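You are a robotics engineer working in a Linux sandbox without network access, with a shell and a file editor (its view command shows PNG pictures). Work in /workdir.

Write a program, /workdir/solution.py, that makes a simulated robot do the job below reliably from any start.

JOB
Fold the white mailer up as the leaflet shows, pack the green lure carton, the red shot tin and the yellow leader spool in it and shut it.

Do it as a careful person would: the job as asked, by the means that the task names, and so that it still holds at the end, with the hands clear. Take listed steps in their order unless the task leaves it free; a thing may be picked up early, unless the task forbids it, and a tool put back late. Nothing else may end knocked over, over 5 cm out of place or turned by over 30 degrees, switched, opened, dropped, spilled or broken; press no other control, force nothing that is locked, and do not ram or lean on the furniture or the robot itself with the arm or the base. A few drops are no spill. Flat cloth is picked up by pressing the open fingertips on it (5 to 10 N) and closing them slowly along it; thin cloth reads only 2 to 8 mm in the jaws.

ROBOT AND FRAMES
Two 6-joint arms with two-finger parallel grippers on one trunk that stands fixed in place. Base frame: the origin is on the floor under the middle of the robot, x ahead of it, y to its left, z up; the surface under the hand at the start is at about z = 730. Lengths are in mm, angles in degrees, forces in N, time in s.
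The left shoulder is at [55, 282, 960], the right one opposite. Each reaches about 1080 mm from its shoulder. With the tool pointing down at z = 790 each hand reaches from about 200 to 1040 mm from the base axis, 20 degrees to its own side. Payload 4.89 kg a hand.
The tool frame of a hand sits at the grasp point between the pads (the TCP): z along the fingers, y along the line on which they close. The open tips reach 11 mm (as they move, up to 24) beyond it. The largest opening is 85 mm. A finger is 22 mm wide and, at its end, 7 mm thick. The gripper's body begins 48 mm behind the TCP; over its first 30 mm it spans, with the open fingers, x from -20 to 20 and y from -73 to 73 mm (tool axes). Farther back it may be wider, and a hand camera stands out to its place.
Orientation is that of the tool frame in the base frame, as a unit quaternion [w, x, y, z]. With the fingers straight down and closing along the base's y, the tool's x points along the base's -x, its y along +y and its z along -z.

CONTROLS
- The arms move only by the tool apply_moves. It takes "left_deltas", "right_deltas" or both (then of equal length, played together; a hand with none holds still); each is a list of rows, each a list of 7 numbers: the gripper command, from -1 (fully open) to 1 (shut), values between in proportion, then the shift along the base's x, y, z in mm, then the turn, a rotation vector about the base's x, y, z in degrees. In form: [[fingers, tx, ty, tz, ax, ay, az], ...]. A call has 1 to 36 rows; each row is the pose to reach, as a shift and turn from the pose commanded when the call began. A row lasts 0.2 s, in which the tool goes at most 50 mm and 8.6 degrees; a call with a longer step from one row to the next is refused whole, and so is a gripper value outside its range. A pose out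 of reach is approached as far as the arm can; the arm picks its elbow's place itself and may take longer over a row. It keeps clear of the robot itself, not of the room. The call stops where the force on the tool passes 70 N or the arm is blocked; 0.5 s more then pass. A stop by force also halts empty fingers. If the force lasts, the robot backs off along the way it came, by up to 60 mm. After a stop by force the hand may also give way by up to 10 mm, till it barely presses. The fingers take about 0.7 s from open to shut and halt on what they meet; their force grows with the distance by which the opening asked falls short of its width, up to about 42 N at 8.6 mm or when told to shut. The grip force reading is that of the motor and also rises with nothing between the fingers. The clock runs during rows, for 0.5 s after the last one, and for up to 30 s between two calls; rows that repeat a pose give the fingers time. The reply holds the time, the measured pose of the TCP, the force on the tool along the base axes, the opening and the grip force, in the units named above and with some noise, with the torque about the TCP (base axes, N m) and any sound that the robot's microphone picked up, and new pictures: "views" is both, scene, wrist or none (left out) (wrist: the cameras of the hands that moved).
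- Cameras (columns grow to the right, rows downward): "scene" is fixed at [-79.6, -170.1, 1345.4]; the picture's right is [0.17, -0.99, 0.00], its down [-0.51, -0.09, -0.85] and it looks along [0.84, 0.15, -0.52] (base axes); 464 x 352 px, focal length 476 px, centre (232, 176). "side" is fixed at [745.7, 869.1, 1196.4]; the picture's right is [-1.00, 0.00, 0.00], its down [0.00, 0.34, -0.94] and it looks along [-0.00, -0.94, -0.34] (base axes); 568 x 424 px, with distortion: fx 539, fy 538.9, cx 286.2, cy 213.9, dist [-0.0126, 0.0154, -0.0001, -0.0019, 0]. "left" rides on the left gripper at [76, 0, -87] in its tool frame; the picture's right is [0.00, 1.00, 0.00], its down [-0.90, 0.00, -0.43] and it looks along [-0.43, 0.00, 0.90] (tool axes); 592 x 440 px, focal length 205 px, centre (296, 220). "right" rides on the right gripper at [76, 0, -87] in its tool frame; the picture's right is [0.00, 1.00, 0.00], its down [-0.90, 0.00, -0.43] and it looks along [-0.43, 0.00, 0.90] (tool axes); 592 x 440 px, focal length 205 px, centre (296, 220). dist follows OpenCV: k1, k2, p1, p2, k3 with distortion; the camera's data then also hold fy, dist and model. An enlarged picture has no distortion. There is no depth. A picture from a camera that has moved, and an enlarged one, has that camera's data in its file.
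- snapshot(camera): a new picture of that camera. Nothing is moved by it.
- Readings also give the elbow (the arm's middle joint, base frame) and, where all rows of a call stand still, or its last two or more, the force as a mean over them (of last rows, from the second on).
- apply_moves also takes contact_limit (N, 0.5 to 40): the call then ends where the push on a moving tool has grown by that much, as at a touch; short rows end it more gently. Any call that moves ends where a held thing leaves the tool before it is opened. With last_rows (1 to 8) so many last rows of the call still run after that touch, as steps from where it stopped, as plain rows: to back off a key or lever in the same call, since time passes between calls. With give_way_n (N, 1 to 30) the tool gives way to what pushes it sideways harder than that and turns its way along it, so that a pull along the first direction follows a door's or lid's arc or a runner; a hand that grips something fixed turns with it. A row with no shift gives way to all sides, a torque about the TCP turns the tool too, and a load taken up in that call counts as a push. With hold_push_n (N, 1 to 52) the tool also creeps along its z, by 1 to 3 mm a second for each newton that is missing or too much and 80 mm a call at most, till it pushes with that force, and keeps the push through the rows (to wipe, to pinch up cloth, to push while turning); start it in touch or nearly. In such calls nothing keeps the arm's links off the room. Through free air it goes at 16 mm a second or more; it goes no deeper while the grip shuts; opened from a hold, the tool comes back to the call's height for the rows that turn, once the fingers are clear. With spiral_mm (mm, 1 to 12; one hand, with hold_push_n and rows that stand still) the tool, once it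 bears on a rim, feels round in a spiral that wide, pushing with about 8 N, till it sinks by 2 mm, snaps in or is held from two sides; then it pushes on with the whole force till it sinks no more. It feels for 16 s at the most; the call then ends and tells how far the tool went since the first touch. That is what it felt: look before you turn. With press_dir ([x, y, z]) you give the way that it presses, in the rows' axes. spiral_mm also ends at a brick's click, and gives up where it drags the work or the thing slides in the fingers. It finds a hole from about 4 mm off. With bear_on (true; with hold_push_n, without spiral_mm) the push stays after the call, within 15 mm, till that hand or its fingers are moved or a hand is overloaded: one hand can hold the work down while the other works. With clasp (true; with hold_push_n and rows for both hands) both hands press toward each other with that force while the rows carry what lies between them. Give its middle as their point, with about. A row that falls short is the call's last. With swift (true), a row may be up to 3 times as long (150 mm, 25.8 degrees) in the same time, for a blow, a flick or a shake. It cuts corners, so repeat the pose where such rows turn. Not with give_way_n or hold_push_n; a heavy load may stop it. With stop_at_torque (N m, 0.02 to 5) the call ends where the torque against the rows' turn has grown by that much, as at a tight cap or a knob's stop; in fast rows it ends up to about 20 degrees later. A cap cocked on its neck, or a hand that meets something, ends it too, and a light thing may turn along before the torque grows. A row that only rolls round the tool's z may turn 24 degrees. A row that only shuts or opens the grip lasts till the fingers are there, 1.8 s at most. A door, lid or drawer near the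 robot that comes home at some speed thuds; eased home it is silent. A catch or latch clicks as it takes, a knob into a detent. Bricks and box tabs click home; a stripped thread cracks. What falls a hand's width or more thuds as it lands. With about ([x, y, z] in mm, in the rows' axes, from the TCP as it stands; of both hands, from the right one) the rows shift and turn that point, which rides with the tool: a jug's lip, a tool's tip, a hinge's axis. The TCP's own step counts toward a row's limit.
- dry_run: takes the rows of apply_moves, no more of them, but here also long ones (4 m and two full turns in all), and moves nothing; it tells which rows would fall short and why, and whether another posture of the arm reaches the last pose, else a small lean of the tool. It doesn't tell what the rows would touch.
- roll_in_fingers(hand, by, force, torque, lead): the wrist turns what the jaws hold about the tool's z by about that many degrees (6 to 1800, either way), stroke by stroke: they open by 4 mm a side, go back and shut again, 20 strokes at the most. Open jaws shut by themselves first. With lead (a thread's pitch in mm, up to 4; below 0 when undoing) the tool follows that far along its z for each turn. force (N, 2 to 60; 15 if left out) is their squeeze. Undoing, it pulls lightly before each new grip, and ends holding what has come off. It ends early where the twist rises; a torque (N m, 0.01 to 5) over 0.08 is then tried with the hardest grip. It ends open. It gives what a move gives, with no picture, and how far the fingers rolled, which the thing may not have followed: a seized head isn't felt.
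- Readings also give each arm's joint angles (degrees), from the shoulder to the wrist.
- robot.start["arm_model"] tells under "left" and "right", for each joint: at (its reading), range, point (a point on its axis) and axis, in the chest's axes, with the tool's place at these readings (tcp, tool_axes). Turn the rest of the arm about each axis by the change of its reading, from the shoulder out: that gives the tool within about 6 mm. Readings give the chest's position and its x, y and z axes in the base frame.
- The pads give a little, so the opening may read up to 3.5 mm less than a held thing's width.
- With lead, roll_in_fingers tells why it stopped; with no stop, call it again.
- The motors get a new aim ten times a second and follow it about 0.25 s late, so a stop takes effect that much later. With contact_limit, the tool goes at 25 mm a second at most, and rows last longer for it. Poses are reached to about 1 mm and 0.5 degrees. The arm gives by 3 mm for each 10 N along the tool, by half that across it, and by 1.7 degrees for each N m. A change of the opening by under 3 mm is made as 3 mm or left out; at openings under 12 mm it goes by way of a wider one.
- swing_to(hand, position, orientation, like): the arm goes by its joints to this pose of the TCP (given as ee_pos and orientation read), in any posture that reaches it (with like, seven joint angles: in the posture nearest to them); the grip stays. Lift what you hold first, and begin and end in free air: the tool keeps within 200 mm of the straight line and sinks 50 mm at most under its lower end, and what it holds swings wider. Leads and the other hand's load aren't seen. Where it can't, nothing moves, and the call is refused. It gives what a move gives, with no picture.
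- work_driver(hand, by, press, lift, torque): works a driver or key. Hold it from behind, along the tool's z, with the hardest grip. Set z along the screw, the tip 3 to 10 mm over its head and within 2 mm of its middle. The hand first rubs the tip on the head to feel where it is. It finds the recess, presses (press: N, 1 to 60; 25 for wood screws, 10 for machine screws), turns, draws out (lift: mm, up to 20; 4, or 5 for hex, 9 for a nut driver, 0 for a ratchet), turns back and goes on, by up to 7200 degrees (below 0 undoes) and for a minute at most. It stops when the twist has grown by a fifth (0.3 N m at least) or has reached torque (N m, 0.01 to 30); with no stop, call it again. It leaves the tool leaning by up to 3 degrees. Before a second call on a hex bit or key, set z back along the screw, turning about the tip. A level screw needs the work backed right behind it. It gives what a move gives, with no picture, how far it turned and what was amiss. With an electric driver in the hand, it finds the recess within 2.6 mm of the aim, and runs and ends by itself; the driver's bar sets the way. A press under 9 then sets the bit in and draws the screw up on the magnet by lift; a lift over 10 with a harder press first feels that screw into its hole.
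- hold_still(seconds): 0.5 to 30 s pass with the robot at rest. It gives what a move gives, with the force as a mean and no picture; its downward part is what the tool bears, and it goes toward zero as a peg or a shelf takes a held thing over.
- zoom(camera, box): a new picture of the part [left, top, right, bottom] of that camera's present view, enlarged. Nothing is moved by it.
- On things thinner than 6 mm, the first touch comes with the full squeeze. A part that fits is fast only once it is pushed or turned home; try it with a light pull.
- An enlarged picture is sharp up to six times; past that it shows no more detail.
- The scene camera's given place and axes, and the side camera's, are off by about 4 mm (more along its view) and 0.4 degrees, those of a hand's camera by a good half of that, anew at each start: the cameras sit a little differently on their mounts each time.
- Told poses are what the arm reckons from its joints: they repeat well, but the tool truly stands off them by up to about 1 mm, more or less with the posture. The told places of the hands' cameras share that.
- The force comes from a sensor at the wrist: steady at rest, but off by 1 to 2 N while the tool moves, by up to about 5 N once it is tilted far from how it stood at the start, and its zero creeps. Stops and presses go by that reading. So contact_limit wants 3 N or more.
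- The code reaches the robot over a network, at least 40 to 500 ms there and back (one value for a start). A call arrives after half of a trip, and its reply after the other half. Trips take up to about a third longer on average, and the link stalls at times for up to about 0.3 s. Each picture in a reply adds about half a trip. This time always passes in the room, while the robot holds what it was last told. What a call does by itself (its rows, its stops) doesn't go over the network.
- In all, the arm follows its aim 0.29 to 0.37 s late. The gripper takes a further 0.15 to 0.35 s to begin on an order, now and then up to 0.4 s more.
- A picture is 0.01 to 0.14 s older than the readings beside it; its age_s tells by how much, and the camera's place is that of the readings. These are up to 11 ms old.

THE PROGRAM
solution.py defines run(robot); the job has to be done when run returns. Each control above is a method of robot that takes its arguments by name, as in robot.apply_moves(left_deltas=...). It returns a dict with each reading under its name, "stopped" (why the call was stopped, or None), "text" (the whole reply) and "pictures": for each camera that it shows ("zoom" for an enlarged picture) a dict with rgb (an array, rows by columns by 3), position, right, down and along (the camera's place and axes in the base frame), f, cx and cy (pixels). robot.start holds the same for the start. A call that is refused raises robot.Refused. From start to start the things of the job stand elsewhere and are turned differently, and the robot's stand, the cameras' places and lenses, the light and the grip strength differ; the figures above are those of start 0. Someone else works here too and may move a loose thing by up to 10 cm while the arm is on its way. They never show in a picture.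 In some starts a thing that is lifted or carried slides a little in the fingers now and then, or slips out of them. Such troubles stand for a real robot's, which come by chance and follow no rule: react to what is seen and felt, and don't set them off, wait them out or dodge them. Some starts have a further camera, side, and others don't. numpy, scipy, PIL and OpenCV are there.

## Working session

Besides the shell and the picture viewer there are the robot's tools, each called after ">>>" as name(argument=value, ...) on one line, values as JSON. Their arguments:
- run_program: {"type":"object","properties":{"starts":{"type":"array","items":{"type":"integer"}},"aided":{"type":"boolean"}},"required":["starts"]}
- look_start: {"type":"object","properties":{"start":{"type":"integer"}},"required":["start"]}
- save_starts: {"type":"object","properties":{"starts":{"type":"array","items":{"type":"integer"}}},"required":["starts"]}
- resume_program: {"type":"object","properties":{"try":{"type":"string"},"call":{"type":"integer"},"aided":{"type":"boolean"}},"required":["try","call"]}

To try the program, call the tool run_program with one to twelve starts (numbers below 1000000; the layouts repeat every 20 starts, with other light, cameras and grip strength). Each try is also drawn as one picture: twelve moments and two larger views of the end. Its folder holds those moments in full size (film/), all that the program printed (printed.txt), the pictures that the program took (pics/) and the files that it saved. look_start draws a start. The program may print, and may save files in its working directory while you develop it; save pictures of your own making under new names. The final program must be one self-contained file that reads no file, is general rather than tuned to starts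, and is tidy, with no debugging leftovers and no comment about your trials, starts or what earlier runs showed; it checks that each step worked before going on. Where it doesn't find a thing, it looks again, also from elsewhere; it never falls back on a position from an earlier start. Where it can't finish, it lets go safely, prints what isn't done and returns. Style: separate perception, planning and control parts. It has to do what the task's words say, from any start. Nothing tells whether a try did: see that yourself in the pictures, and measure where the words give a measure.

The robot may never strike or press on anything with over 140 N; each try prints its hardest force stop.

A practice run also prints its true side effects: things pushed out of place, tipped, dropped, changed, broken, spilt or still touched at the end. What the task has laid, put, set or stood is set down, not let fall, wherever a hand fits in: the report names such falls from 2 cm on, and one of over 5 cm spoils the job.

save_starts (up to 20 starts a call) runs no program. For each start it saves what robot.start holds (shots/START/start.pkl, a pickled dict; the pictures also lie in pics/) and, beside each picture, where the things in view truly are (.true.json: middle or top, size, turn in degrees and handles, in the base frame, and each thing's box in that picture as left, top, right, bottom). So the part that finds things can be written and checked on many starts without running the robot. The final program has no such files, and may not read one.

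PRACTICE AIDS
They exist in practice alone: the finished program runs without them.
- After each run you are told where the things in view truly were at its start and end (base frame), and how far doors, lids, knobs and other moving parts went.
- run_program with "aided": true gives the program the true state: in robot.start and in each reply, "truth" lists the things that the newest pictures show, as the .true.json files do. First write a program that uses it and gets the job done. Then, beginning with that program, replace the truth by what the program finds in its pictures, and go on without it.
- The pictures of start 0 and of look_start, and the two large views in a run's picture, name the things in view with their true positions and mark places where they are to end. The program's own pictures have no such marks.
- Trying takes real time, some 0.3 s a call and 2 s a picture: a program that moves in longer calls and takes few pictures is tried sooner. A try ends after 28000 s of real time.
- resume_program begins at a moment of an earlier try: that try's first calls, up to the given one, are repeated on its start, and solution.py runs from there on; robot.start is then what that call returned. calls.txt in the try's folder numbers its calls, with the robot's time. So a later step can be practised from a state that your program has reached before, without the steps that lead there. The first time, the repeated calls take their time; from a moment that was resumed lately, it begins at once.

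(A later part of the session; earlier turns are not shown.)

```bash
cd /workdir && cat dev/lib.py dev/s1.py dev/s2.py
```

```text
import numpy as np, cv2, json, re
from scipy.spatial.transform import Rotation as Rot
from PIL import Image
np.set_printoptions(precision=1, suppress=True, linewidth=200)
def A(*a): return np.array(a,float)
def unit(v): v=np.asarray(v,float); return v/np.linalg.norm(v)
def rot(axis,deg): return Rot.from_rotvec(unit(axis)*np.radians(deg)).as_matrix()
def quat2R(q): return Rot.from_quat([q[1],q[2],q[3],q[0]]).as_matrix()
X,Y,Z=np.eye(3)
TIP=24.0
def tool(xdir,lean=0,toward=None):
    """fingers down, camera on side xdir; then body leans by `lean` deg toward horizontal direction `toward`"""
    x=unit(xdir); z=-Z; R=np.column_stack([x,np.cross(z,x),z])
    if lean: R=rot(np.cross(Z,toward),lean)@R
    return R
def hd(deg): return A(np.cos(np.radians(deg)),np.sin(np.radians(deg)),0)
class Abort(Exception): pass
class Rig:
    def __init__(s,robot):
        s.robot=robot; s.last=robot.start; s.cmd={}; s.grip={}; s.n=0; s.tiles=[]
        for h in ('left','right'):
            s.cmd[h]=s.meas_base(h); s.grip[h]=float(np.clip(1-2*robot.start[h+'_grip_width']/85,-1,1))
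            if s.grip[h]>0.9: s.grip[h]=1.
        s.o=np.zeros(3); s.F=np.eye(3)
    def set_frame(s,o,th): s.o=np.array([o[0],o[1],730.]); s.F=rot(Z,np.degrees(th))
    def meas_base(s,h): return np.array(s.last[h+'_ee_pos'],float),quat2R(s.last[h+'_orientation'])
    def to_local(s,pr): p,R=pr; return s.F.T@(p+R[:,2]*TIP-s.o), s.F.T@R
    def to_base(s,p,R): Rb=s.F@R; return s.F@p+s.o-Rb[:,2]*TIP,Rb
    def meas(s,h): return s.to_local(s.meas_base(h))
    def pose(s,h): return s.to_local(s.cmd[h])
    def force(s,h): return s.F.T@np.array(s.last[h+'_wrist_force'])
    def go(s,left=None,right=None,step=40,ang=8,**kw):
        """waypoints (tip, R, grip); None keeps the value. Both lists have equal length or one is missing."""
        ways={h:w for h,w in (('left',left),('right',right)) if w is not None}
        ways={h:([w] if isinstance(w,tuple) else list(w)) for h,w in ways.items()}
        n=max(len(w) for w in ways.values())
        cur={h:(*s.pose(h),s.grip[h]) for h in ways}; rows={h:[] for h in ways}
        for i in range(n):
            nxt={};k=1
            for h,w in ways.items():
                t=list(w[min(i,len(w)-1)]); t+= [None]*(3-len(t))
                t=[c if v is None else v for v,c in zip(t,cur[h])]; t[0]=np.array(t[0],float); nxt[h]=t
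                rv=Rot.from_matrix(t[1]@cur[h][1].T).as_rotvec()
                d=np.linalg.norm(t[0]-cur[h][0])+TIP*np.linalg.norm(rv)*.3
                k=max(k,int(np.ceil(d/step-1e-6)),int(np.ceil(np.degrees(np.linalg.norm(rv))/ang-1e-6)))
            for h,t in nxt.items():
                rv=Rot.from_matrix(t[1]@cur[h][1].T).as_rotvec()
                for j in range(1,k+1):
                    f=j/k
                    rows[h].append((*s.to_base(cur[h][0]+(t[0]-cur[h][0])*f,Rot.from_rotvec(rv*f).as_matrix()@cur[h][1]),t[2]))
                cur[h]=t
        N=len(next(iter(rows.values())))
        a=0
        while a<N:
            args={}
            for h,r in rows.items():
                p0,R0=s.cmd[h]
                args[h+'_deltas']=[[float(g),*map(float,p-p0),*map(float,np.degrees(Rot.from_matrix(R@R0.T).as_rotvec()))] for p,R,g in r[a:a+36]]
            s.last=s.robot.apply_moves(**args,**kw); s.n+=1
            if s.last.get('heard'): print('   heard',s.last['heard'])
            for h,r in rows.items():
                p,R,g=r[a:a+36][-1]; s.cmd[h]=(p,R); s.grip[h]=g
            if s.last['stopped'] and 'left the tool' in s.last['text']:
                k=int(re.search(r'stopped in row (\d+)',s.last['text']).group(1)); print('   LEFT TOOL row',k,s.last['stopped'])
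                for h in rows: s.cmd[h]=s.meas_base(h)
                a+=max(k-1,0); continue
            if 'out of reach' in s.last['text'] or (s.last['stopped'] and 'contact_limit' not in kw):
                s.rep('ABORT'); raise Abort
            if s.last['stopped']:
                for h in rows: s.cmd[h]=s.meas_base(h)
                return s.last['stopped']
            a+=36
    def bear(s,h,n=20,rows=5):
        s.last=s.robot.apply_moves(**{h+'_deltas':[[s.grip[h],0,0,0,0,0,0]]*rows},hold_push_n=n,bear_on=True,press_dir=[0,0,-1]); s.n+=1
        s.cmd[h]=s.meas_base(h)
    def extra(s): return [l.replace('the force on the tool changed by as much as was asked; the commanded pose now lies on the row\'s line, as far along as the tool got','TOUCH')[:400] for l in s.last['text'].split('\n') if not l.startswith(('left_','right_','chest','time','left joints','right joints','truth','heard'))]
    def rep(s,tag,*hands):
        out=f'{tag} t={s.last["time_s"]}'
        for h in hands or ('left','right'):
            out+=f' | {h[0]} tip{s.meas(h)[0]} err{s.meas(h)[0]-s.pose(h)[0]} F{s.force(h)} w{s.last[h+"_grip_width"]}'
        print(out,*s.extra())
    def project(s,c,P):
        d=s.F@P+s.o-c['position']; z=d@c['along']
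        return c['cx']+c['f']*(d@c['right'])/z, c['cy']+c['f']*(d@c['down'])/z, z
    def shot(s,tag,P=(0,0,40),r=170,cams=('scene','side')):
        for cam in cams:
            c=s.cams[cam]; u,v,z=s.project(c,A(*P)); h,w=c['shape'][:2]
            hw=r*c['f']/z; hh=hw*h/w
            u=min(max(u,hw),w-hw); v=min(max(v,hh),h-hh)
            rep=s.robot.zoom(camera=cam,box=[int(u-hw),int(v-hh),int(u+hw),int(v+hh)]); s.n+=1
            s.tile(tag,rep['pictures']['zoom']['rgb'])
            s.note(rep)
        s.angles(tag)
    def tile(s,tag,rgb):
        im=cv2.resize(np.array(rgb),(464,352),interpolation=cv2.INTER_AREA)
        cv2.putText(im,tag,(4,18),0,.6,(0,0,0),4); cv2.putText(im,tag,(4,18),0,.6,(0,255,255),1)
        s.tiles.append(im); k=min(len(s.tiles),s.cols); t=s.tiles+[np.zeros_like(im)]*(-len(s.tiles)%k)
        Image.fromarray(np.vstack([np.hstack(t[i:i+k]) for i in range(0,len(t),k)])).save('sheet.jpg',quality=88)
    cols=4
    def note(s,rep):
        if not hasattr(s,'truth'): s.truth={}
        for t in rep.get('truth',[]): s.truth[t['name']]=(t,s.n)
    def angles(s,tag):
        o=[]
        for n,(t,k) in sorted(s.truth.items()):
            if s.n-k>2: continue
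            if 'now' in t and abs(t['now'])>0.5: o.append(''.join(w[0] for w in n.split()[2:]).upper()+('id' if n.endswith('lid') else '')+f'={t["now"]:.0f}')
            if n=='white mailer': o.append(f"M{s.F.T@(np.array(t['centre'])-s.o)} yaw{(t['yaw']-np.degrees(np.arctan2(s.F[1,0],s.F[0,0]))+180)%360-180:.0f} tilt{t['tilt']}")
        print('   ',tag,' '.join(o))
def frame_from_truth(things):
    loc={'white mailer':(0,0),'white mailer lid':(0,174.5),'white mailer back wall':(0,88.2),'white mailer front wall':(0,-88),'white mailer tuck flap':(0,257.3),'white mailer right outer wall':(125,0),'white mailer left outer wall':(-125,0),'white mailer right inner wall':(194.2,0),'white mailer left inner wall':(-194.2,0),'white mailer right wall top':(160,0),'white mailer left wall top':(-160,0),'white mailer right back ear':(115,86.6),'white mailer left back ear':(-115,86.6),'white mailer right lid wing':(105.3,174.8),'white mailer left lid wing':(-105.3,174.8)}
    d={t['name']:t for t in things}
    P=np.array([loc[n] for n in loc if n in d]);B=np.array([d[n]['centre'][:2] for n in loc if n in d])
    a=P-P.mean(0);b=B-B.mean(0)
    th=np.arctan2((a[:,0]*b[:,1]-a[:,1]*b[:,0]).sum(),(a*b).sum())
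    R=np.array([[np.cos(th),-np.sin(th)],[np.sin(th),np.cos(th)]])
    return B.mean(0)-R@P.mean(0),th
def make(robot,start):
    s=Rig(robot); d=STARTS[start]; s.set_frame(d['o'],d['th'])
    s.cams={k:{kk:(np.array(vv) if isinstance(vv,list) else vv) for kk,vv in v.items()} for k,v in d['cams'].items()}
    s.note(robot.start)
    return s
def half_open(w): return w/2
def gcmd(w): return float(np.clip(1-2*w/85.,-1,1))
import pickle, base64
class Counting:
    "dev: counts calls and stores the rig's state before each one (= state after the previous)"
    def __init__(s,robot,n0=0): s._r=robot; s.k=n0; s.rig=None; s.states={}
    def keep(s):
        g=s.rig
        if g is not None:
            s.states[s.k]=dict(cmd={h:(p.tolist(),R.tolist()) for h,(p,R) in g.cmd.items()},grip=dict(g.grip),o=g.o.tolist(),F=g.F.tolist())
            json.dump(s.states,open('states.json','w'))
    def __getattr__(s,n):
        v=getattr(s._r,n)
        if n in ('start','Refused'): return v
        def f(**kw):
            s.keep(); s.k+=1; return v(**kw)
        return f
def begin(robot,start=6):
    st=globals().get('STATE'); c=Counting(robot,st['k'] if st else 0); s=make(c,start); c.rig=s
    if st:
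        s.cmd={h:(np.array(p),np.array(R)) for h,(p,R) in st['cmd'].items()}; s.grip=st['grip']; s.o=np.array(st['o']); s.F=np.array(st['F']); s.truth={}
    return s

def run(robot):
    s=begin(robot)
    try: main(s)
    except Abort: s.shot('abort',(0,0,60),220)
def reach(w): return 24.4-57.15*(1-np.sqrt(1-((w/2-5.6)/57.15)**2))
def pad_edge(R,w,toward):
    "offset from the closed-tip point to the inner edge of the fingertip on side `toward`"
    return R[:,2]*(reach(w)-TIP)+R[:,1]*np.sign(R[:,1]@toward)*w/2
def lean(xdir,lx=0,ly=0):
    a=np.hypot(lx,ly); return tool(xdir,a,A(lx,ly,0)) if a else tool(xdir)
def cs(a): return np.cos(np.radians(a)),np.sin(np.radians(a))
HY=56.4; HX=93.2; MID=1.5
def swing(P,H,u,a): return H+rot(np.cross(u,Z),a)@(P-H)
def on_face(H,u,r,a,off=1.5):
    c,s_=cs(a); return H+r*(u*c+Z*s_)+off*(u*s_-Z*c)
def relocate(s,cam='side',show=True):
    rep=s.robot.snapshot(camera=cam); s.n+=1; s.note(rep); s.last=rep if 'left_ee_pos' in rep else s.last
    truth_frame(s)
    if show: s.angles('loc')
def truth_frame(s):
    T={n:t for n,(t,k) in s.truth.items() if s.n-k<=2}
    loc={'white mailer back wall':(0,HY),'white mailer front wall':(0,-HY),'white mailer right outer wall':(HX,0),'white mailer left outer wall':(-HX,0)}
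    P=[];B=[]
    if 'white mailer' in T: P=[(0,0)];B=[T['white mailer']['centre'][:2]]
    for n,p in loc.items():
        if n in T: P.append(p); B.append(T[n]['pivot'][:2])
    for side,sg in (('right',1),('left',-1)):
        o=T.get(f'white mailer {side} outer wall')
        if o and abs(o['now'])<3:
            for n,x in (('inner wall',194.2),('wall top',159.7)):
                t=T.get(f'white mailer {side} {n}')
                if t: P.append((sg*x,0)); B.append(t['centre'][:2])
    if len(P)<2: print('   no frame'); return
    P=np.array(P,float);B=np.array(B,float);a=P-P.mean(0);b=B-B.mean(0)
    th=np.arctan2((a[:,0]*b[:,1]-a[:,1]*b[:,0]).sum(),(a*b).sum())
    R=np.array([[np.cos(th),-np.sin(th)],[np.sin(th),np.cos(th)]]); o=B.mean(0)-R@P.mean(0)
    print('   moved',(s.F.T@(np.r_[o,730]-s.o))[:2],round(float((np.degrees(th-np.arctan2(s.F[1,0],s.F[0,0]))+180)%360-180),1),end='')
    s.set_frame(o,th)
def ang(s,n): return s.truth['white mailer '+n][0]['now']
def let_go(s,h,z=90):
    p,R=s.pose(h); s.go(**{h:[(p+Z*25,),(p+Z*z,),(p+Z*z,)]},step=45); s.cmd[h]=s.meas_base(h)
def resume(robot,start=6):
    s=make(robot,start); s.truth={}; relocate(s); return s
def press(s,h,p,R,z=90,n=30):
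    s.go(**{h:[(A(p[0],p[1],z),R,1),(A(p[0],p[1],9),)]},step=45); s.bear(h,n,5)
def peel_path(H,u,edge,nrm,pre,angles):
    return [swing(edge-nrm*d+Z*MID,H,u,a)-Z*(MID+1)*cs(a)[0]+u*0 for a,d in zip(angles,pre)]
def front_lift(s):
    w=60; H=A(-25,-HY,MID); u=-Y; E=A(-25,-119.4,0)
    R=tool(-X,5,u); d=pad_edge(R,w,u)
    s.go(left=(E+u*6+Z*90-d,R,gcmd(w)),right=(A(50,30,90),lean(X,25,15),1),step=45)
    s.go(left=(E+u*6+Z*6-d,),right=(A(50,30,9),),step=30); s.bear('right',35,5)
    s.go(left=[(E+u*5-Z-d,),(E+u*2-Z-d,)]+[(p-d,) for p in peel_path(H,u,E,u,[6]*6,[0,0,3,6,10,15])],step=4)
    s.go(left=[(p-d,) for p in peel_path(H,u,E,u,[6]*7,[22,32,45,58,70,80,90])],step=12)
    s.rep('90','left')
    edge=lambda a,dz=10: on_face(H,u,63,a)-Z*dz
    R0=tool(-X); d0=pad_edge(R0,w,u)
    s.go(left=[(p-d,) for p in (on_face(H,u,63,70),on_face(H,u,68,50),on_face(H,u,76,36),on_face(H,u,76,22),edge(42,12))]+[(edge(62,20)-d0,R0),(A(-25,-HY,30),)],step=16)
    s.go(left=[(A(-25,-HY,30),None,1)]*4)
    s.rep('pinch','left')
def floor_swing(s,top=115):
    let_go(s,'right',30)
    s.go(right=[(A(60,106,30),lean(X,28,26)),(A(60,106,10),)],step=30); s.bear('right',30,5)
    def pose(b,shift=A(0,0,0)):
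        l=0.22*b; c,s_=cs(b); cl,sl=cs(l)
        return A(-25,HY-2*HY*c+28.5*sl,MID+2*HY*s_+28.5*cl)+shift,lean(-X,0,l)
    s.go(left=[pose(b) for b in np.linspace(0,top,12)[1:]]+[pose(top)],step=25)
    s.rep('top'); s.shot('top',(30,50,100),200,('scene',))
    s.go(left=[pose(b) for b in np.linspace(top,56,5)[1:]],step=30)
    let_go(s,'right',30); s.go(right=[(A(190,110,90),),(A(200,120,230),tool(X))],step=45)
    sh=A(25,-15,0); H=A(-25,-HY,MID)+sh
    s.go(left=[pose(b,sh*(1-b/56)) for b in np.linspace(56,0,6)[1:]]+[(on_face(H,-Y,28.5,68,0),lean(-X,0,-22))],step=25); s.rep('down','left')
    s.go(left=[(None,None,gcmd(36))]*3+[(s.pose('left')[0]-Y*8,None,gcmd(60))]*2+[(s.pose('left')[0]-Y*35+Z*70,)],step=30)
def back_fold(s):
    H=A(30,HY,MID); u=Y
    R=tool(X); a0=ang(s,'back wall')-6
    s.go(left=(A(-148,-5,100),lean(-X,-25,0),1),right=(on_face(H,u,200,a0,0)+Y*50+Z*60+X*100,R,1),step=45)
    s.go(left=(A(-148,-5,10),),right=(on_face(H,u,200,a0,0)+Y*45,),step=45); s.bear('left',40,5)
    s.go(right=[(on_face(H,u,r,a,o),lean(X,0,l)) for r,a,o,l in ((195,65,22,0),(180,80,22,8),(160,92,15,18),(130,96,10,28),(90,98,7,30),(52,100,7,30))],step=25)
    s.rep('100','right'); s.shot('100',(0,0,100),200,('side',))
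    s.go(right=[(on_face(H,u,r,a,o),lean(X,0,l)) for r,a,o,l in ((51,115,6,24),(51,130,5,18),(51,142,4,14),(51,153,3,12),(51,163,3,10),(51,168,3,10))],step=15)
    s.rep('168','right'); s.shot('168',(0,-30,40),200)
    s.go(right=[(on_face(H,u,r,a,o),lean(X,0,l)) for r,a,o,l in ((51,150,4,14),(51,125,6,22),(52,100,8,30),(55,78,22,30))]+[(A(30,130,150),),(A(60,130,260),R)],step=35)
def fingerpts():
    o=[(0,6.5),(7,6.5),(7,13),(40,13),(48,30),(80,60),(100,60)]; P=[]
    for (s0,y0),(s1,y1) in zip(o,o[1:]):
        for f in np.linspace(0,1,int(np.hypot(s1-s0,y1-y0))+2):
            s_=s0+(s1-s0)*f; y=y0+(y1-y0)*f; x=11 if s_<=40 else 19.5
            P+=[(a*x,b*y,-s_) for a in (-1,1) for b in (-1,1)]
    return np.array(P)
FP=fingerpts()
def touch(H,d,n,r,R,L=1e3,smax=100,gap=1.5):
    "tip position: at r along d from H, off along n so that the finger just touches the panel (length L)"
    P=FP[-FP[:,2]<=smax]@R.T; P=P[r+P@d<=L]
    return H+d*r+n*(gap+(-P@n).max())
PX=-30; PL=15
def held(s,lift=0,fwd=0,x=None,l=None):
    x=PX if x is None else x; l=PL if l is None else l
    R=rot(X,fwd)@lean(np.sign(x)*X,np.sign(x)*l,0); return A(x,-HY,MID+lift)+rot(X,fwd)@A(0,0,28.5),R
def front_lift(s):
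    w=60; H=A(PX,-HY,MID); u=-Y; E=A(PX,-119.4,0)
    R=tool(-X,5,u); d=pad_edge(R,w,u)
    s.go(left=(E+u*6+Z*90-d,R,gcmd(w)),right=(A(50,30,90),lean(X,25,15),1),step=45)
    s.go(left=(E+u*6+Z*6-d,),right=(A(50,30,9),),step=30); s.bear('right',35,5)
    s.go(left=[(E+u*5-Z-d,),(E+u*2-Z-d,)]+[(p-d,) for p in peel_path(H,u,E,u,[6]*6,[0,0,3,6,10,15])],step=4)
    s.go(left=[(p-d,) for p in peel_path(H,u,E,u,[6]*7,[22,32,45,58,70,80,90])],step=12)
    edge=lambda a,dz=10: on_face(H,u,63,a)-Z*dz
    p0,R0=held(s); d0=pad_edge(R0,w,u)
    s.go(left=[(p-d,) for p in (on_face(H,u,63,70),on_face(H,u,68,50),on_face(H,u,76,36),on_face(H,u,76,22),edge(42,12))]+[(edge(62,20)-d0,R0),(p0,)],step=16)
    s.go(left=[(p0,None,1)]*4)
    s.rep('pinch','left')

def shift_frame(s,d,yaw=0): s.set_frame(s.o+s.F@A(d[0],d[1],0),np.arctan2(s.F[1,0],s.F[0,0])+np.radians(yaw))
def floor_swing(s,top=98,sh=(0,-35)):
    let_go(s,'right',30)
    s.go(right=[(A(60,106,30),lean(X,28,22)),(A(60,106,10),)],step=30); s.bear('right',30,5)
    def pose(b,f=0):
        c,s_=cs(b); p,R=held(s,fwd=-0.1*b)
        return p+A(0,2*HY*(1-c),2*HY*s_)+A(*sh,0)*f,R
    s.go(left=[pose(b) for b in np.linspace(0,top,11)[1:]]+[pose(top)]+[pose(b) for b in np.linspace(top,45,5)[1:]],step=30)
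    let_go(s,'right',30); s.go(right=[(A(190,110,90),lean(X,15,0)),(A(200,120,200),tool(X))],step=45)
    s.go(left=[pose(b,1-b/45) for b in np.linspace(45,0,5)[1:]],step=25); shift_frame(s,sh); s.rep('down','left')
def back_fold(s):
    H=A(35,HY,MID); u=Y
    def edge(a,l,out=0):
        R=lean(X,0,l); return on_face(H,u,226+out,a,0)+R[:,2]*26+R@A(0,np.sign(R[:,1]@Y)*11,0),R,1
    def face(r,a,l):
        R=lean(X,0,l); c,s_=cs(a); return touch(H,A(0,c,s_),A(0,s_,-c),r,R,L=229),R,1
    p=edge(33,0,14)[0]
    s.go(right=[(p+Z*50+X*100,tool(X),1),(p+X*60,),(p,)],left=held(s,fwd=25),step=45)
    s.go(right=[edge(37,0),edge(46,0),edge(56,8),edge(66,18),face(170,72,30),face(130,80,38),face(85,88,42),face(52,94,42)],step=22)
    s.rep('94'); s.shot('94',(0,0,100),200,('scene',))
    s.go(right=[(on_face(H,u,r,a,o),lean(X,0,l)) for r,a,o,l in ((51,115,6,42),(51,130,5,42),(51,142,4,42),(51,150,4,42))],step=15)
    s.rep('150'); s.shot('150',(0,0,70),200,('scene',))
    s.go(left=held(s,fwd=-3),right=[(on_face(H,u,51,156,4),lean(X,0,44))],step=15,ang=5)
    s.rep('156'); s.shot('156',(0,0,70),200)
    s.go(left=held(s),right=[(on_face(H,u,r,a,o),lean(X,0,l)) for r,a,o,l in ((51,140,4,46),(51,120,6,50),(52,100,8,54),(46,80,12,56))]+[(A(100,100,30),lean(X,20,54)),(A(165,100,30),lean(X,30,35)),(A(165,100,30),lean(X,27,-15))],step=35)
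def ear(s,h,sg,e,top=155,tag=None):
    def wp(a,lx,ly,r=34,z=20,gap=1.5):
        c,s_=cs(a); R=lean(sg*X,sg*lx,ly); H=A(sg*90,e*(HY+(.14*z if e>0 else 0)),z)
        return touch(H,A(sg*c,-e*s_,0),A(sg*s_,e*c,0),r,R,L=51,smax=24 if a<40 else 38,gap=gap),R,1
    if e>0:
        way=[wp(-24,27,-15,48,25,6),wp(0,27,-15,46,24),wp(30,25,-15,42,22),wp(60,20,-14,38),wp(90,14,-12),wp(120,8,-12,z=18),wp(140,5,-12,z=17),wp(top,5,-12,z=17)]
        s.go(**{h:[(way[0][0]+sg*X*35+Z*5,*way[0][1:])]},step=45)
        back=[wp(130,8,-12),wp(100,12,-12),wp(72,16,-12)]
    else:
        way=[wp(-15,5,0,38,28,6)]+[wp(a,5,0,z=28) for a in (0,30,60,90,120,140,top)]
        s.go(**{h:[(way[0][0]+Z*65,*way[0][1:])]},step=45)
        back=[wp(a,5,0,z=28) for a in (130,100,72)]
    s.go(**{h:way},step=22); s.rep('ear',h)
    if tag: s.shot(tag,(sg*50,0,40),150,('scene',))
    s.go(**{h:back+[(back[-1][0]+A(sg*25,0,70),)]},step=30)
```

```bash
cd /workdir && cat dev/s3.py dev/s4.py dev/s5.py dev/e1.py dev/model.py dev/starts.py
```

```text
def carry(s,h,dx,dy,yaw,lift=4):
    p,R=s.pose(h); n=int(max(np.hypot(dx,dy)/25,abs(yaw)/6))+1
    W=[(rot(Z,yaw*f+1e-9)@p+A(dx*f,dy*f,lift),rot(Z,yaw*f+1e-9)@R) for f in np.linspace(0,1,n+1)]
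    s.go(**{h:W+[(W[-1][0]-Z*lift,)]}); shift_frame(s,(dx,dy),yaw)
def side(s,h,sg,first,shots=()):
    o='left' if h=='right' else 'right'; u=sg*X; hp,hR=s.pose(o)
    H=A(sg*HX,0,MID)
    def shot(t,P):
        s.rep(t)
        if t in shots: s.shot(t,P,150,('scene',))
    if first:
        B=A(0,HY,MID); tilt=lambda f:rot(X,-33*f+1e-9); F=A(0,-HY,MID)
        holder=lambda f:(hp+B+tilt(f)@(F-B)-F,hR)
    else:
        B=A(-sg*HX,0,0); tilt=lambda f:rot(Y,-sg*10*f+1e-9)
        holder=lambda f:(B+tilt(f)@(hp-B),tilt(f)@hR)
    def edge(f,a,r=103):
        R=lean(-Y,0,-45); return B+tilt(f)@(on_face(H-Y*52,u,r,a)-B)+R[:,2]*22+R[:,0]*11+u*10,R,1
    def face(a,l,y,r=108):
        R=lean(-Y,0,-l); c,s_=cs(a); return touch(H+Y*y,u*c+Z*s_,u*s_-Z*c,r,R,L=130,smax=30),R,1
    def bend(b,l,y,r=42):
        R=lean(-Y,0,-l); c,s_=cs(b); c2,s2=cs(b/2)
        return touch(A(sg*(HX-6.7*s2),y,64.6+6.7*c2),-u*s_+Z*c,u*c+Z*s_,r,R,L=61,smax=30),R,1
    p,R,_=edge(1,0)
    s.go(**{h:[(A(sg*190,-70,130),R,1),(p-Y*35+Z*10,),(p-Y*35-Z*9,),(p-Z*9,)],o:[holder(0),holder(1)]},step=40)
    shot('lift',(sg*150,0,40))
    K=((.94,3),(.76,12),(.52,24),(.24,37),(0,50))
    s.go(**{h:[edge(*k) for k in K],o:[holder(k[0]) for k in K]},step=16)
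    shot('50',(sg*120,0,50))
    s.go(**{h:[edge(0,64,112),face(78,40,-38,102),face(92,32,-30),bend(25,24,-22),bend(45,16,-14),bend(62,8,-6),bend(78,0,0,40)]},step=17)
    shot('over',(sg*80,0,60))
    roll_in(s,h,sg,shot)
def roll_in(s,h,sg,shot):
    u=sg*X
    R=lean(-Y,0,0); z0=s.pose(h)[0][2]
    def jaw(xi,z,w): return A(sg*xi,0,z)-pad_edge(R,w,-u),R,gcmd(w)
    s.go(**{h:[jaw(49,z0,w) for w in (8,16,24,32,40,48,56,62,66,66)]+[jaw(50,56,66)]+
      [jaw(*k) for k in ((50,55,60),(50,54,53),(50,52,46),(51,45,45),(52,38,43.5),(56,32,39.5),(60,27,35.5),(66,24,29.5),(72,22,23.5),(72,22,23.5))]},step=12)
    shot('down',(sg*80,0,60))
    s.go(**{h:[jaw(78,21,17.5),jaw(84,21,11.5)]+[(A(sg*90,0,21),R,1)]*3})
    shot('shut',(sg*80,0,60))
    s.go(**{h:[(None,R,gcmd(20))]*3+[(A(sg*90,0,80),),(None,R,1),(None,R,1),(A(sg*90,0,68),),(A(sg*90,0,61),)]+[(A(sg*90,0,55),)]*3+[(A(sg*90,0,80),)]})
    shot('click',(sg*80,0,60))
def grab_side(s,h,sg):
    R=lean(-Y,0,0)
    s.go(**{h:[(A(sg*90,0,85),R,gcmd(30))]*3+[(A(sg*90,0,30),)]+[(None,R,1)]*4}); s.rep('grab',h)
def mirror(sg,x,y,z,yaw,lx,ly,g=1):
    return A(sg*x,y,z),lean(hd(yaw)*A(sg,1,1),sg*lx,ly),g
def ear_wp(e,a,r,z,yaw,lx,ly,gap=1.5,smax=None,wall=90):
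    c,s_=cs(a); R=lean(hd(yaw),lx,ly); H=A(90,e*(HY+z*cs(wall)[0]),z)
    p=touch(H,A(c,-e*s_,0),A(s_,e*c,0),r,R,L=51,smax=smax or 54-z,gap=gap)
    return (round(p[0]),round(p[1]),z,yaw,lx,ly)
BACK_EAR=[ear_wp(1,*k,wall=84) for k in ((-25,48,30,-30,30,-18,6),(0,46,26,-30,30,-18),(30,44,20,-40,26,-16),(60,42,16,-55,20,-14),(90,40,12,-70,12,-12),(120,38,10,-85,6,-12),(145,38,10,-90,4,-12),(172,38,10,-90,4,-12))]
FRONT_EAR=[ear_wp(-1,*k) for k in ((-12,40,28,-90,5,0,6),(0,40,26,-90,5,0),(30,40,22,-90,5,0),(60,40,20,-90,5,0),(90,38,18,-90,5,0),(120,36,16,-90,5,4),(145,36,16,-90,5,10),(168,36,16,-90,5,12))]
def ears(s,h,sg,shots=True):
    M=lambda k,d=(0,0,0):mirror(sg,k[0]+d[0],k[1]+d[1],k[2]+d[2],*k[3:])
    s.go(**{h:[M(BACK_EAR[0],(42,0,10))]+[M(k) for k in BACK_EAR[:1]]},step=40)
    if shots: s.shot('ear0',(sg*90,50,60),170,('scene',))
    s.go(**{h:[M(k) for k in BACK_EAR[1:]]+[M(BACK_EAR[-1])]},step=22); s.rep('bear',h)
    if shots: s.shot('bear',(sg*50,30,40),150,('scene',))
    s.go(**{h:[M(k) for k in BACK_EAR[-2:3:-1]]+[M((112,12,14,-90,8,-5)),M((122,0,75,-90,5,0)),M(FRONT_EAR[0],(0,0,47))]+[M(k) for k in FRONT_EAR]+[M(FRONT_EAR[-1])]},step=24); s.rep('fear',h)
    if shots: s.shot('fear',(sg*50,0,40),150,('scene',))
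    s.go(**{h:[M(k) for k in FRONT_EAR[-2:3:-1]]+[M((115,-20,22,-90,5,0)),M((150,-50,90,-90,5,-10))]},step=30)
    if shots: s.shot('ears',(sg*50,0,40),150,('scene',))
def local(s,p,yaw): return s.F.T@(A(*p,730)-s.o), yaw-np.degrees(np.arctan2(s.F[1,0],s.F[0,0]))
def pack(s,p,yaw,w,zb,grip=8,drop=0,tag=''):
    "yaw: direction of the camera side (item's long axis); zb: height of the surface it is set on"
    R=tool(hd(yaw)); e=TIP-reach(w); R2=tool(-X); wo=min(w+30,85)
    P=A(p[0],p[1],grip-e)
    s.go(left=[(A(-90,-60,170),),(P+Z*140,R,gcmd(wo)),(P+Z*30,),(P,)]+[(P,R,gcmd(w-9))]*4,step=45); s.rep('grip','left')
    Q=A(0,0,zb+grip-e+drop)
    s.go(left=[(P+Z*40,),(P+Z*125,),(A(0,0,125),R2),(Q+Z*15,),(Q,),(Q,)],step=40); s.rep('set','left'); s.shot(tag,(0,0,50),130,('scene',) if tag!='carton' else ('scene','side'))
    s.go(left=[(Q,R2,gcmd(w+6))]*3); s.rep('open','left'); s.go(left=[(A(0,0,130),)],step=30)
def main(s):
    h='left'; sg=-1; u=sg*X
    R=lean(-Y,0,0); z0=s.pose(h)[0][2]
    def jaw(xi,z,l=0,w=None,sq=0):
        c,s_=cs(l); w=w or (95-xi+min(37,66-z)*s_)/c
        R=lean(-Y,-sg*l,0); return A(sg*xi,0,z)-pad_edge(R,w,-u),R,gcmd(max(w-sq,0))
    def st(t,W): s.go(**{h:W},step=12); s.rep(t,h); print('   ',s.last[h+'_gripper_force']); s.shot(t,(sg*80,0,40),100,('scene',))
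    st('a',[jaw(49,z0,0,w) for w in (8,16,24,32,40,48,56,62,66,66)]+[jaw(50,56,0,66),jaw(50,55,0,60),jaw(50,54,0,53)]+[jaw(*k) for k in ((50,52,0),(51,45,3),(52,38,6),(56,32,10),(61,27,10),(61,27,10))])
    st('b',[jaw(67,25,10),jaw(72,25,10),jaw(72,25,10)])
    st('c',[jaw(77,26,9,sq=3)]*3)
    st('d',[jaw(81,27,5,sq=6)]*3)
    st('e',[(A(sg*90,0,28),R,1)]*3)
    st('f',[(None,R,gcmd(20))]*3)
    st('g',[(A(sg*90,0,80),),(None,R,1),(None,R,1),(A(sg*90,0,68),),(A(sg*90,0,61),)]+[(A(sg*90,0,55),)]*3+[(A(sg*90,0,80),)])
def card_panels():
    HY,HX=56.4,93.2
    arc=lambda cx,cy,r,a0,a1,n=5:[(cx+r*np.cos(a),cy+r*np.sin(a)) for a in np.radians(np.linspace(a0,a1,n))]
    P={'floor':(None,None,None,[(-HX,-HY),(HX,-HY),(HX,HY),(-HX,HY)]),
       'front':('floor',(0,-HY),(0,-1),[(90,-HY),(-90,-HY),(-90,-119.4)]+arc(0,-119.4,10.5,180,0)+[(90,-119.4)]),
       'back':('floor',(0,HY),(0,1),[(-90,HY),(90,HY),(90,119.4),(-90,119.4)]),
       'lid':('back',(0,119.4),(0,1),[(-82,119.4),(82,119.4),(82,229),(-82,229)]),
       'tuck':('lid',(0,229),(0,1),[(-77,229),(77,229)]+arc(55,263.5,22,0,90)+arc(-55,263.5,22,90,180))}
    for n,g in (('L',-1),('R',1)):
        m=lambda pts,e=1:[(g*x,e*y) for x,y in pts][::g*e]
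        ear=[(90,58.9),(141,58.9),(141,102.4),(117,115.4),(90,116.9)]
        P['fear'+n]=('front',(g*90,0),(g,0),m(ear,-1)); P['bear'+n]=('back',(g*90,0),(g,0),m(ear))
        P['wing'+n]=('lid',(g*82,0),(g,0),m([(82,122),(135,168),(135,204),(82,222)]))
        P['outer'+n]=('floor',(g*HX,0),(g,0),m([(HX,-57.5),(156.3,-57.5),(156.3,57.5),(HX,57.5)]))
        P['top'+n]=('outer'+n,(g*156.3,0),(g,0),m([(156.3,-55),(163,-55),(163,55),(156.3,55)]))
        P['inner'+n]=('top'+n,(g*163,0),(g,0),m([(163,-53.5),(223.5,-50.5),(223.5,50.5),(163,53.5)]))
    return P
PANELS=card_panels()
def placements(angles):
    T={}
    for n,(par,h,u,_) in PANELS.items():
        if par is None: T[n]=(np.eye(3),np.zeros(3)); continue
        R=rot(np.cross(A(*u,0),Z),angles.get(n,0)); H=A(*h,1.5); Rp,tp=T[par]
        T[n]=(Rp@R,Rp@(H-R@H)+tp)
    return T
def _samples(poly):
    poly=np.array(poly,float); lo,hi=poly.min(0),poly.max(0)
    G=np.mgrid[lo[0]:hi[0]:4,lo[1]:hi[1]:4].reshape(2,-1).T
    G=G[[cv2.pointPolygonTest(poly.astype(np.float32),(float(x),float(y)),False)>0 for x,y in G]]
    E=np.vstack([np.linspace(a,b,int(np.linalg.norm(b-a)/2)+2) for a,b in zip(poly,np.roll(poly,-1,0))])
    S=np.vstack([G.reshape(-1,2),E]); return np.c_[S,np.full(len(S),1.5)]
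SAMPLES={n:_samples(p[3]) for n,p in PANELS.items()}
def hand_dist(P,tip,R,w=0,smin=0):
    Q=(P-tip)@R; s=-Q[:,2]; x=Q[:,0]; y=abs(Q[:,1]); s0=max(TIP-reach(w),smin)
    def box(sa,sb,hx,ya,yb): 
        d=np.stack([np.maximum(sa-s,s-sb),abs(x)-hx,np.maximum(ya-y,y-yb)]); return np.linalg.norm(np.maximum(d,0),axis=0)+np.minimum(d.max(0),0)
    e=TIP-reach(w); lo=w/2 if w>4 else -99
    D=[box(s0,e+40,11,lo,w/2+6.5),box(max(e+7,s0),e+42,11,lo,w/2+13)]
    for sa in range(44,80,4): D.append(box(sa+e*.3,100,19.5,lo*(80-sa)/40 if w>4 else -99,min(np.interp(sa+2,[40,48,80],[13,30,60])+w/2,np.interp(w,[0,42,85],[60,65,73]))))
    D.append(box(72,100,19.5,-99,45)); D.append(np.maximum(np.hypot(x,y)-42,100-s)); D.append(np.linalg.norm(np.maximum(np.stack([abs(x-72)-26,y-22,abs(s-122)-24]),0),axis=0))
    return np.min(D,0)
def clear(angles,tip,R,w=0,lim=12,smin=0):
    T=placements(angles); o={}
    for n,S in SAMPLES.items():
        d=hand_dist(S@T[n][0].T+T[n][1],tip,R,w,smin).min()-1.5
        if d<lim: o[n]=round(float(d))
    return o
STARTS={0: {'o': [573.68, -135.06], 'th': -2.6030507008600883, 'cams': {'scene': {'position': [-79.6, -170.1, 1345.4], 'right': [0.1707, -0.9853, 0.0], 'down': [-0.5143, -0.0891, -0.8529], 'along': [0.8404, 0.1456, -0.522], 'f': 476.3, 'cx': 232.0, 'cy': 176.0, 'shape': (352, 464, 3)}, 'side': {'position': [745.7, 869.1, 1196.4], 'right': [-1.0, 0.0034, 0.0], 'down': [0.0012, 0.3444, -0.9388], 'along': [-0.0032, -0.9388, -0.3444], 'f': 539.0, 'cx': 286.2, 'cy': 213.9, 'shape': (424, 568, 3)}}}, 1: {'o': [587.53, -99.8], 'th': -2.4793634525809947, 'cams': {'scene': {'position': [826.2, 808.6, 1452.9], 'right': [-0.9944, 0.1055, 0.0], 'down': [0.0679, 0.6402, -0.7652], 'along': [-0.0807, -0.7609, -0.6438], 'f': 427.9, 'cx': 232.0, 'cy': 176.0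, 'shape': (352, 464, 3)}, 'side': {'position': [-112.9, -120.4, 1185.4], 'right': [0.1698, -0.9855, 0.0], 'down': [-0.3717, -0.0641, -0.9261], 'along': [0.9127, 0.1573, -0.3772], 'f': 479.9, 'cx': 286.2, 'cy': 213.9, 'shape': (424, 568, 3)}}}, 2: {'o': [550.98, -189.38], 'th': -2.5101257953043987, 'cams': {'scene': {'position': [943.7, 885.0, 1708.1], 'right': [-0.9682, 0.2501, 0.0], 'down': [0.1663, 0.6436, -0.7471], 'along': [-0.1868, -0.7233, -0.6647], 'f': 483.6, 'cx': 232.0, 'cy': 176.0, 'shape': (352, 464, 3)}, 'side': {'position': [1343.7, 1341.3, 1535.4], 'right': [-0.9049, 0.4256, 0.0], 'down': [0.1695, 0.3604, -0.9173], 'along': [-0.3904, -0.83, -0.3983], 'f': 557.7, 'cx': 286.2, 'cy': 213.9, 'shape': (424, 568, 3)}}}, 3: {'o': [522.04, -179.77], 'th': -2.4692387731765395, 'cams': {'scene': {'position': [970.6, 532.4, 1531.5], 'right': [-0.8807, 0.4736, 0.0], 'down': [0.3404, 0.6331, -0.6952], 'along': [-0.3292, -0.6123, -0.7189], 'f': 439.8, 'cx': 232.0, 'cy': 176.0, 'shape': (352, 464, 3)}, 'side': {'position': [680.8, 1161.7, 1257.4], 'right': [-1.0, 0.0067, 0.0], 'down': [0.0021, 0.3106, -0.9505], 'along': [-0.0063, -0.9505, -0.3106], 'f': 557.7, 'cx': 286.2, 'cy': 213.9, 'shape': (424, 568, 3)}}}, 4: {'o': [490.05, -193.67], 'th': -2.4139088450049746, 'cams': {'scene': {'position': [921.8, 741.9, 1365.1], 'right': [-0.9207, 0.3903, 0.0], 'down': [0.2114, 0.4986, -0.8406], 'along': [-0.3281, -0.7739, -0.5416], 'f': 449.9, 'cx': 232.0, 'cy': 176.0, 'shape': (352, 464, 3)}, 'side': {'position': [609.3, 1241.8, 1185.5], 'right': [-0.9998, -0.018, 0.0], 'down': [-0.0044, 0.2444, -0.9697], 'along': [0.0175, -0.9695, -0.2444], 'f': 557.7, 'cx': 286.2, 'cy': 213.9, 'shape': (424, 568, 3)}}}, 5: {'o': [671.88, -99.0], 'th': -2.4341090457162307, 'cams': {'scene': {'position':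 [782.5, 698.1, 1462.7], 'right': [-0.9972, -0.0746, 0.0], 'down': [-0.0487, 0.6507, -0.7577], 'along': [0.0565, -0.7556, -0.6526], 'f': 475.2, 'cx': 232.0, 'cy': 176.0, 'shape': (352, 464, 3)}, 'side': {'position': [-30.6, -3.5, 1230.4], 'right': [-0.0229, -0.9997, 0.0], 'down': [-0.4209, 0.0096, -0.9071], 'along': [0.9068, -0.0208, -0.421], 'f': 557.7, 'cx': 286.2, 'cy': 213.9, 'shape': (424, 568, 3)}}}, 6: {'o': [536.18, -48.94], 'th': -2.5648537922548273, 'cams': {'scene': {'position': [-161.6, 110.9, 1382.1], 'right': [-0.0572, -0.9984, 0.0], 'down': [-0.5452, 0.0313, -0.8377], 'along': [0.8364, -0.048, -0.5461], 'f': 469.9, 'cx': 232.0, 'cy': 176.0, 'shape': (352, 464, 3)}, 'side': {'position': [794.8, 979.7, 1178.6], 'right': [-0.9879, 0.1554, 0.0], 'down': [0.0526, 0.3345, -0.9409], 'along': [-0.1462, -0.9295, -0.3387], 'f': 557.7, 'cx': 286.2, 'cy': 213.9, 'shape': (424, 568, 3)}}}, 7: {'o': [621.46, -210.26], 'th': -2.407608837454414, 'cams': {'scene': {'position': [864.4, 570.7, 1633.8], 'right': [-0.9803, 0.1976, 0.0], 'down': [0.1555, 0.7716, -0.6168], 'along': [-0.1219, -0.6046, -0.7871], 'f': 440.3, 'cx': 232.0, 'cy': 176.0, 'shape': (352, 464, 3)}, 'side': {'position': [898.1, 1226.0, 1225.3], 'right': [-0.994, 0.1094, 0.0], 'down': [0.0296, 0.269, -0.9627], 'along': [-0.1053, -0.9569, -0.2706], 'f': 557.7, 'cx': 286.2, 'cy': 213.9, 'shape': (424, 568, 3)}}}, 8: {'o': [605.2, -200.62], 'th': -2.3466801166676605, 'cams': {'scene': {'position': [837.6, 506.4, 1660.4], 'right': [-0.9969, 0.0786, 0.0], 'down': [0.0666, 0.8448, -0.531], 'along': [-0.0417, -0.5293, -0.8474], 'f': 403.8, 'cx': 232.0, 'cy': 176.0, 'shape': (352, 464, 3)}, 'side': {'position': [872.5, 1190.1, 1288.5], 'right': [-0.9958, 0.0918, 0.0], 'down': [0.0304, 0.3296, -0.9436], 'along': [-0.0866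, -0.9396, -0.331], 'f': 557.7, 'cx': 286.2, 'cy': 213.9, 'shape': (424, 568, 3)}}}, 9: {'o': [524.05, -109.54], 'th': -2.2503764239277966, 'cams': {'scene': {'position': [33.8, 65.5, 1477.9], 'right': [-0.0869, -0.9962, 0.0], 'down': [-0.705, 0.0615, -0.7065], 'along': [0.7039, -0.0614, -0.7077], 'f': 460.5, 'cx': 232.0, 'cy': 176.0, 'shape': (352, 464, 3)}, 'side': {'position': [922.1, 867.1, 1138.3], 'right': [-0.9704, 0.2414, 0.0], 'down': [0.0827, 0.3323, -0.9395], 'along': [-0.2268, -0.9117, -0.3424], 'f': 534.7, 'cx': 286.2, 'cy': 213.9, 'shape': (424, 568, 3)}}}, 10: {'o': [559.89, -175.55], 'th': -2.577313785019024, 'cams': {'scene': {'position': [1008.1, 917.9, 1716.1], 'right': [-0.9413, 0.3377, 0.0], 'down': [0.2203, 0.614, -0.7579], 'along': [-0.2559, -0.7134, -0.6523], 'f': 483.6, 'cx': 232.0, 'cy': 176.0, 'shape': (352, 464, 3)}, 'side': {'position': [687.5, 898.0, 1057.3], 'right': [-0.9998, -0.0204, 0.0], 'down': [-0.0041, 0.2016, -0.9795], 'along': [0.02, -0.9793, -0.2016], 'f': 557.7, 'cx': 286.2, 'cy': 213.9, 'shape': (424, 568, 3)}}}, 11: {'o': [607.57, -208.9], 'th': -2.702795234884724, 'cams': {'scene': {'position': [831.8, 592.7, 1516.8], 'right': [-0.9974, 0.0723, 0.0], 'down': [0.0513, 0.7074, -0.705], 'along': [-0.051, -0.7031, -0.7092], 'f': 449.3, 'cx': 232.0, 'cy': 176.0, 'shape': (352, 464, 3)}, 'side': {'position': [-127.6, -197.4, 1282.3], 'right': [0.2012, -0.9796, 0.0], 'down': [-0.4327, -0.0889, -0.8972], 'along': [0.8788, 0.1805, -0.4417], 'f': 557.7, 'cx': 286.2, 'cy': 213.9, 'shape': (424, 568, 3)}}}, 12: {'o': [458.05, -161.94], 'th': -2.218316578954363, 'cams': {'scene': {'position': [853.5, -699.8, 1393.3], 'right': [0.9602, 0.2793, 0.0], 'down': [0.1864, -0.6408, -0.7447], 'along': [-0.208, 0.7151, -0.6674], 'f': 378.8, 'cx': 232.0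, 'cy': 176.0, 'shape': (352, 464, 3)}, 'side': {'position': [1025.8, 697.9, 1152.5], 'right': [-0.8813, 0.4726, 0.0], 'down': [0.1493, 0.2783, -0.9488], 'along': [-0.4484, -0.8362, -0.3158], 'f': 557.7, 'cx': 286.2, 'cy': 213.9, 'shape': (424, 568, 3)}}}, 13: {'o': [609.54, -49.26], 'th': -2.5412945430488127, 'cams': {'scene': {'position': [137.5, -66.8, 1540.7], 'right': [0.1862, -0.9825, 0.0], 'down': [-0.7312, -0.1386, -0.6679], 'along': [0.6562, 0.1244, -0.7442], 'f': 458.1, 'cx': 232.0, 'cy': 176.0, 'shape': (352, 464, 3)}, 'side': {'position': [1078.0, 1243.4, 1120.4], 'right': [-0.9632, 0.2688, 0.0], 'down': [0.061, 0.2187, -0.9739], 'along': [-0.2618, -0.938, -0.2271], 'f': 557.7, 'cx': 286.2, 'cy': 213.9, 'shape': (424, 568, 3)}}}, 14: {'o': [617.68, -160.62], 'th': -2.3471256742636473, 'cams': {'scene': {'position': [50.9, -131.7, 1474.3], 'right': [0.171, -0.9853, 0.0], 'down': [-0.6673, -0.1158, -0.7357], 'along': [0.7249, 0.1258, -0.6773], 'f': 421.6, 'cx': 232.0, 'cy': 176.0, 'shape': (352, 464, 3)}, 'side': {'position': [978.6, 836.2, 1125.6], 'right': [-0.9657, 0.2596, 0.0], 'down': [0.0782, 0.291, -0.9535], 'along': [-0.2476, -0.9208, -0.3013], 'f': 557.7, 'cx': 286.2, 'cy': 213.9, 'shape': (424, 568, 3)}}}, 15: {'o': [605.03, -157.84], 'th': -2.2423205707960374, 'cams': {'scene': {'position': [849.1, 591.5, 1568.5], 'right': [-0.9858, 0.1678, 0.0], 'down': [0.1287, 0.7565, -0.6412], 'along': [-0.1076, -0.6321, -0.7674], 'f': 430.9, 'cx': 232.0, 'cy': 176.0, 'shape': (352, 464, 3)}, 'side': {'position': [829.4, 1168.2, 1330.0], 'right': [-0.998, 0.0632, 0.0], 'down': [0.0233, 0.3679, -0.9296], 'along': [-0.0587, -0.9277, -0.3687], 'f': 557.7, 'cx': 286.2, 'cy': 213.9, 'shape': (424, 568, 3)}}}, 16: {'o': [497.9, -184.3], 'th': -2.753651882149426, 'cams':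 {'scene': {'position': [676.4, 649.6, 1472.4], 'right': [-0.9973, 0.0729, 0.0], 'down': [0.0472, 0.6467, -0.7613], 'along': [-0.0555, -0.7593, -0.6484], 'f': 483.6, 'cx': 232.0, 'cy': 176.0, 'shape': (352, 464, 3)}, 'side': {'position': [1081.3, 1395.8, 1536.0], 'right': [-0.9513, 0.3082, 0.0], 'down': [0.1218, 0.3761, -0.9186], 'along': [-0.2831, -0.8739, -0.3953], 'f': 557.7, 'cx': 286.2, 'cy': 213.9, 'shape': (424, 568, 3)}}}, 17: {'o': [522.9, -173.66], 'th': -2.2976030596827055, 'cams': {'scene': {'position': [988.6, 1000.7, 1525.9], 'right': [-0.962, 0.2731, 0.0], 'down': [0.1426, 0.5022, -0.8529], 'along': [-0.233, -0.8205, -0.522], 'f': 483.6, 'cx': 232.0, 'cy': 176.0, 'shape': (352, 464, 3)}, 'side': {'position': [791.7, 1582.4, 1189.5], 'right': [-0.9982, 0.0606, 0.0], 'down': [0.0121, 0.1996, -0.9798], 'along': [-0.0594, -0.978, -0.1999], 'f': 557.7, 'cx': 286.2, 'cy': 213.9, 'shape': (424, 568, 3)}}}, 18: {'o': [362.15, 234.39], 'th': -1.811615924519321, 'cams': {'scene': {'position': [999.8, 918.0, 1490.3], 'right': [-0.5371, 0.8435, 0.0], 'down': [0.5267, 0.3354, -0.7811], 'along': [-0.6589, -0.4195, -0.6244], 'f': 364.3, 'cx': 232.0, 'cy': 176.0, 'shape': (352, 464, 3)}, 'side': {'position': [-60.1, -166.4, 1490.3], 'right': [0.7829, -0.6221, 0.0], 'down': [-0.4137, -0.5206, -0.7469], 'along': [0.4646, 0.5848, -0.665], 'f': 464.5, 'cx': 286.2, 'cy': 213.9, 'shape': (424, 568, 3)}}}, 19: {'o': [545.03, -107.7], 'th': -2.2446733546897795, 'cams': {'scene': {'position': [-360.9, -227.0, 1532.4], 'right': [0.306, -0.952, 0.0], 'down': [-0.5297, -0.1702, -0.8309], 'along': [0.7911, 0.2542, -0.5564], 'f': 483.6, 'cx': 232.0, 'cy': 176.0, 'shape': (352, 464, 3)}, 'side': {'position': [812.5, 1208.6, 1373.9], 'right': [-0.9943, 0.1065, 0.0], 'down': [0.0423, 0.3948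, -0.9178], 'along': [-0.0977, -0.9126, -0.3971], 'f': 557.7, 'cx': 286.2, 'cy': 213.9, 'shape': (424, 568, 3)}}}}
```

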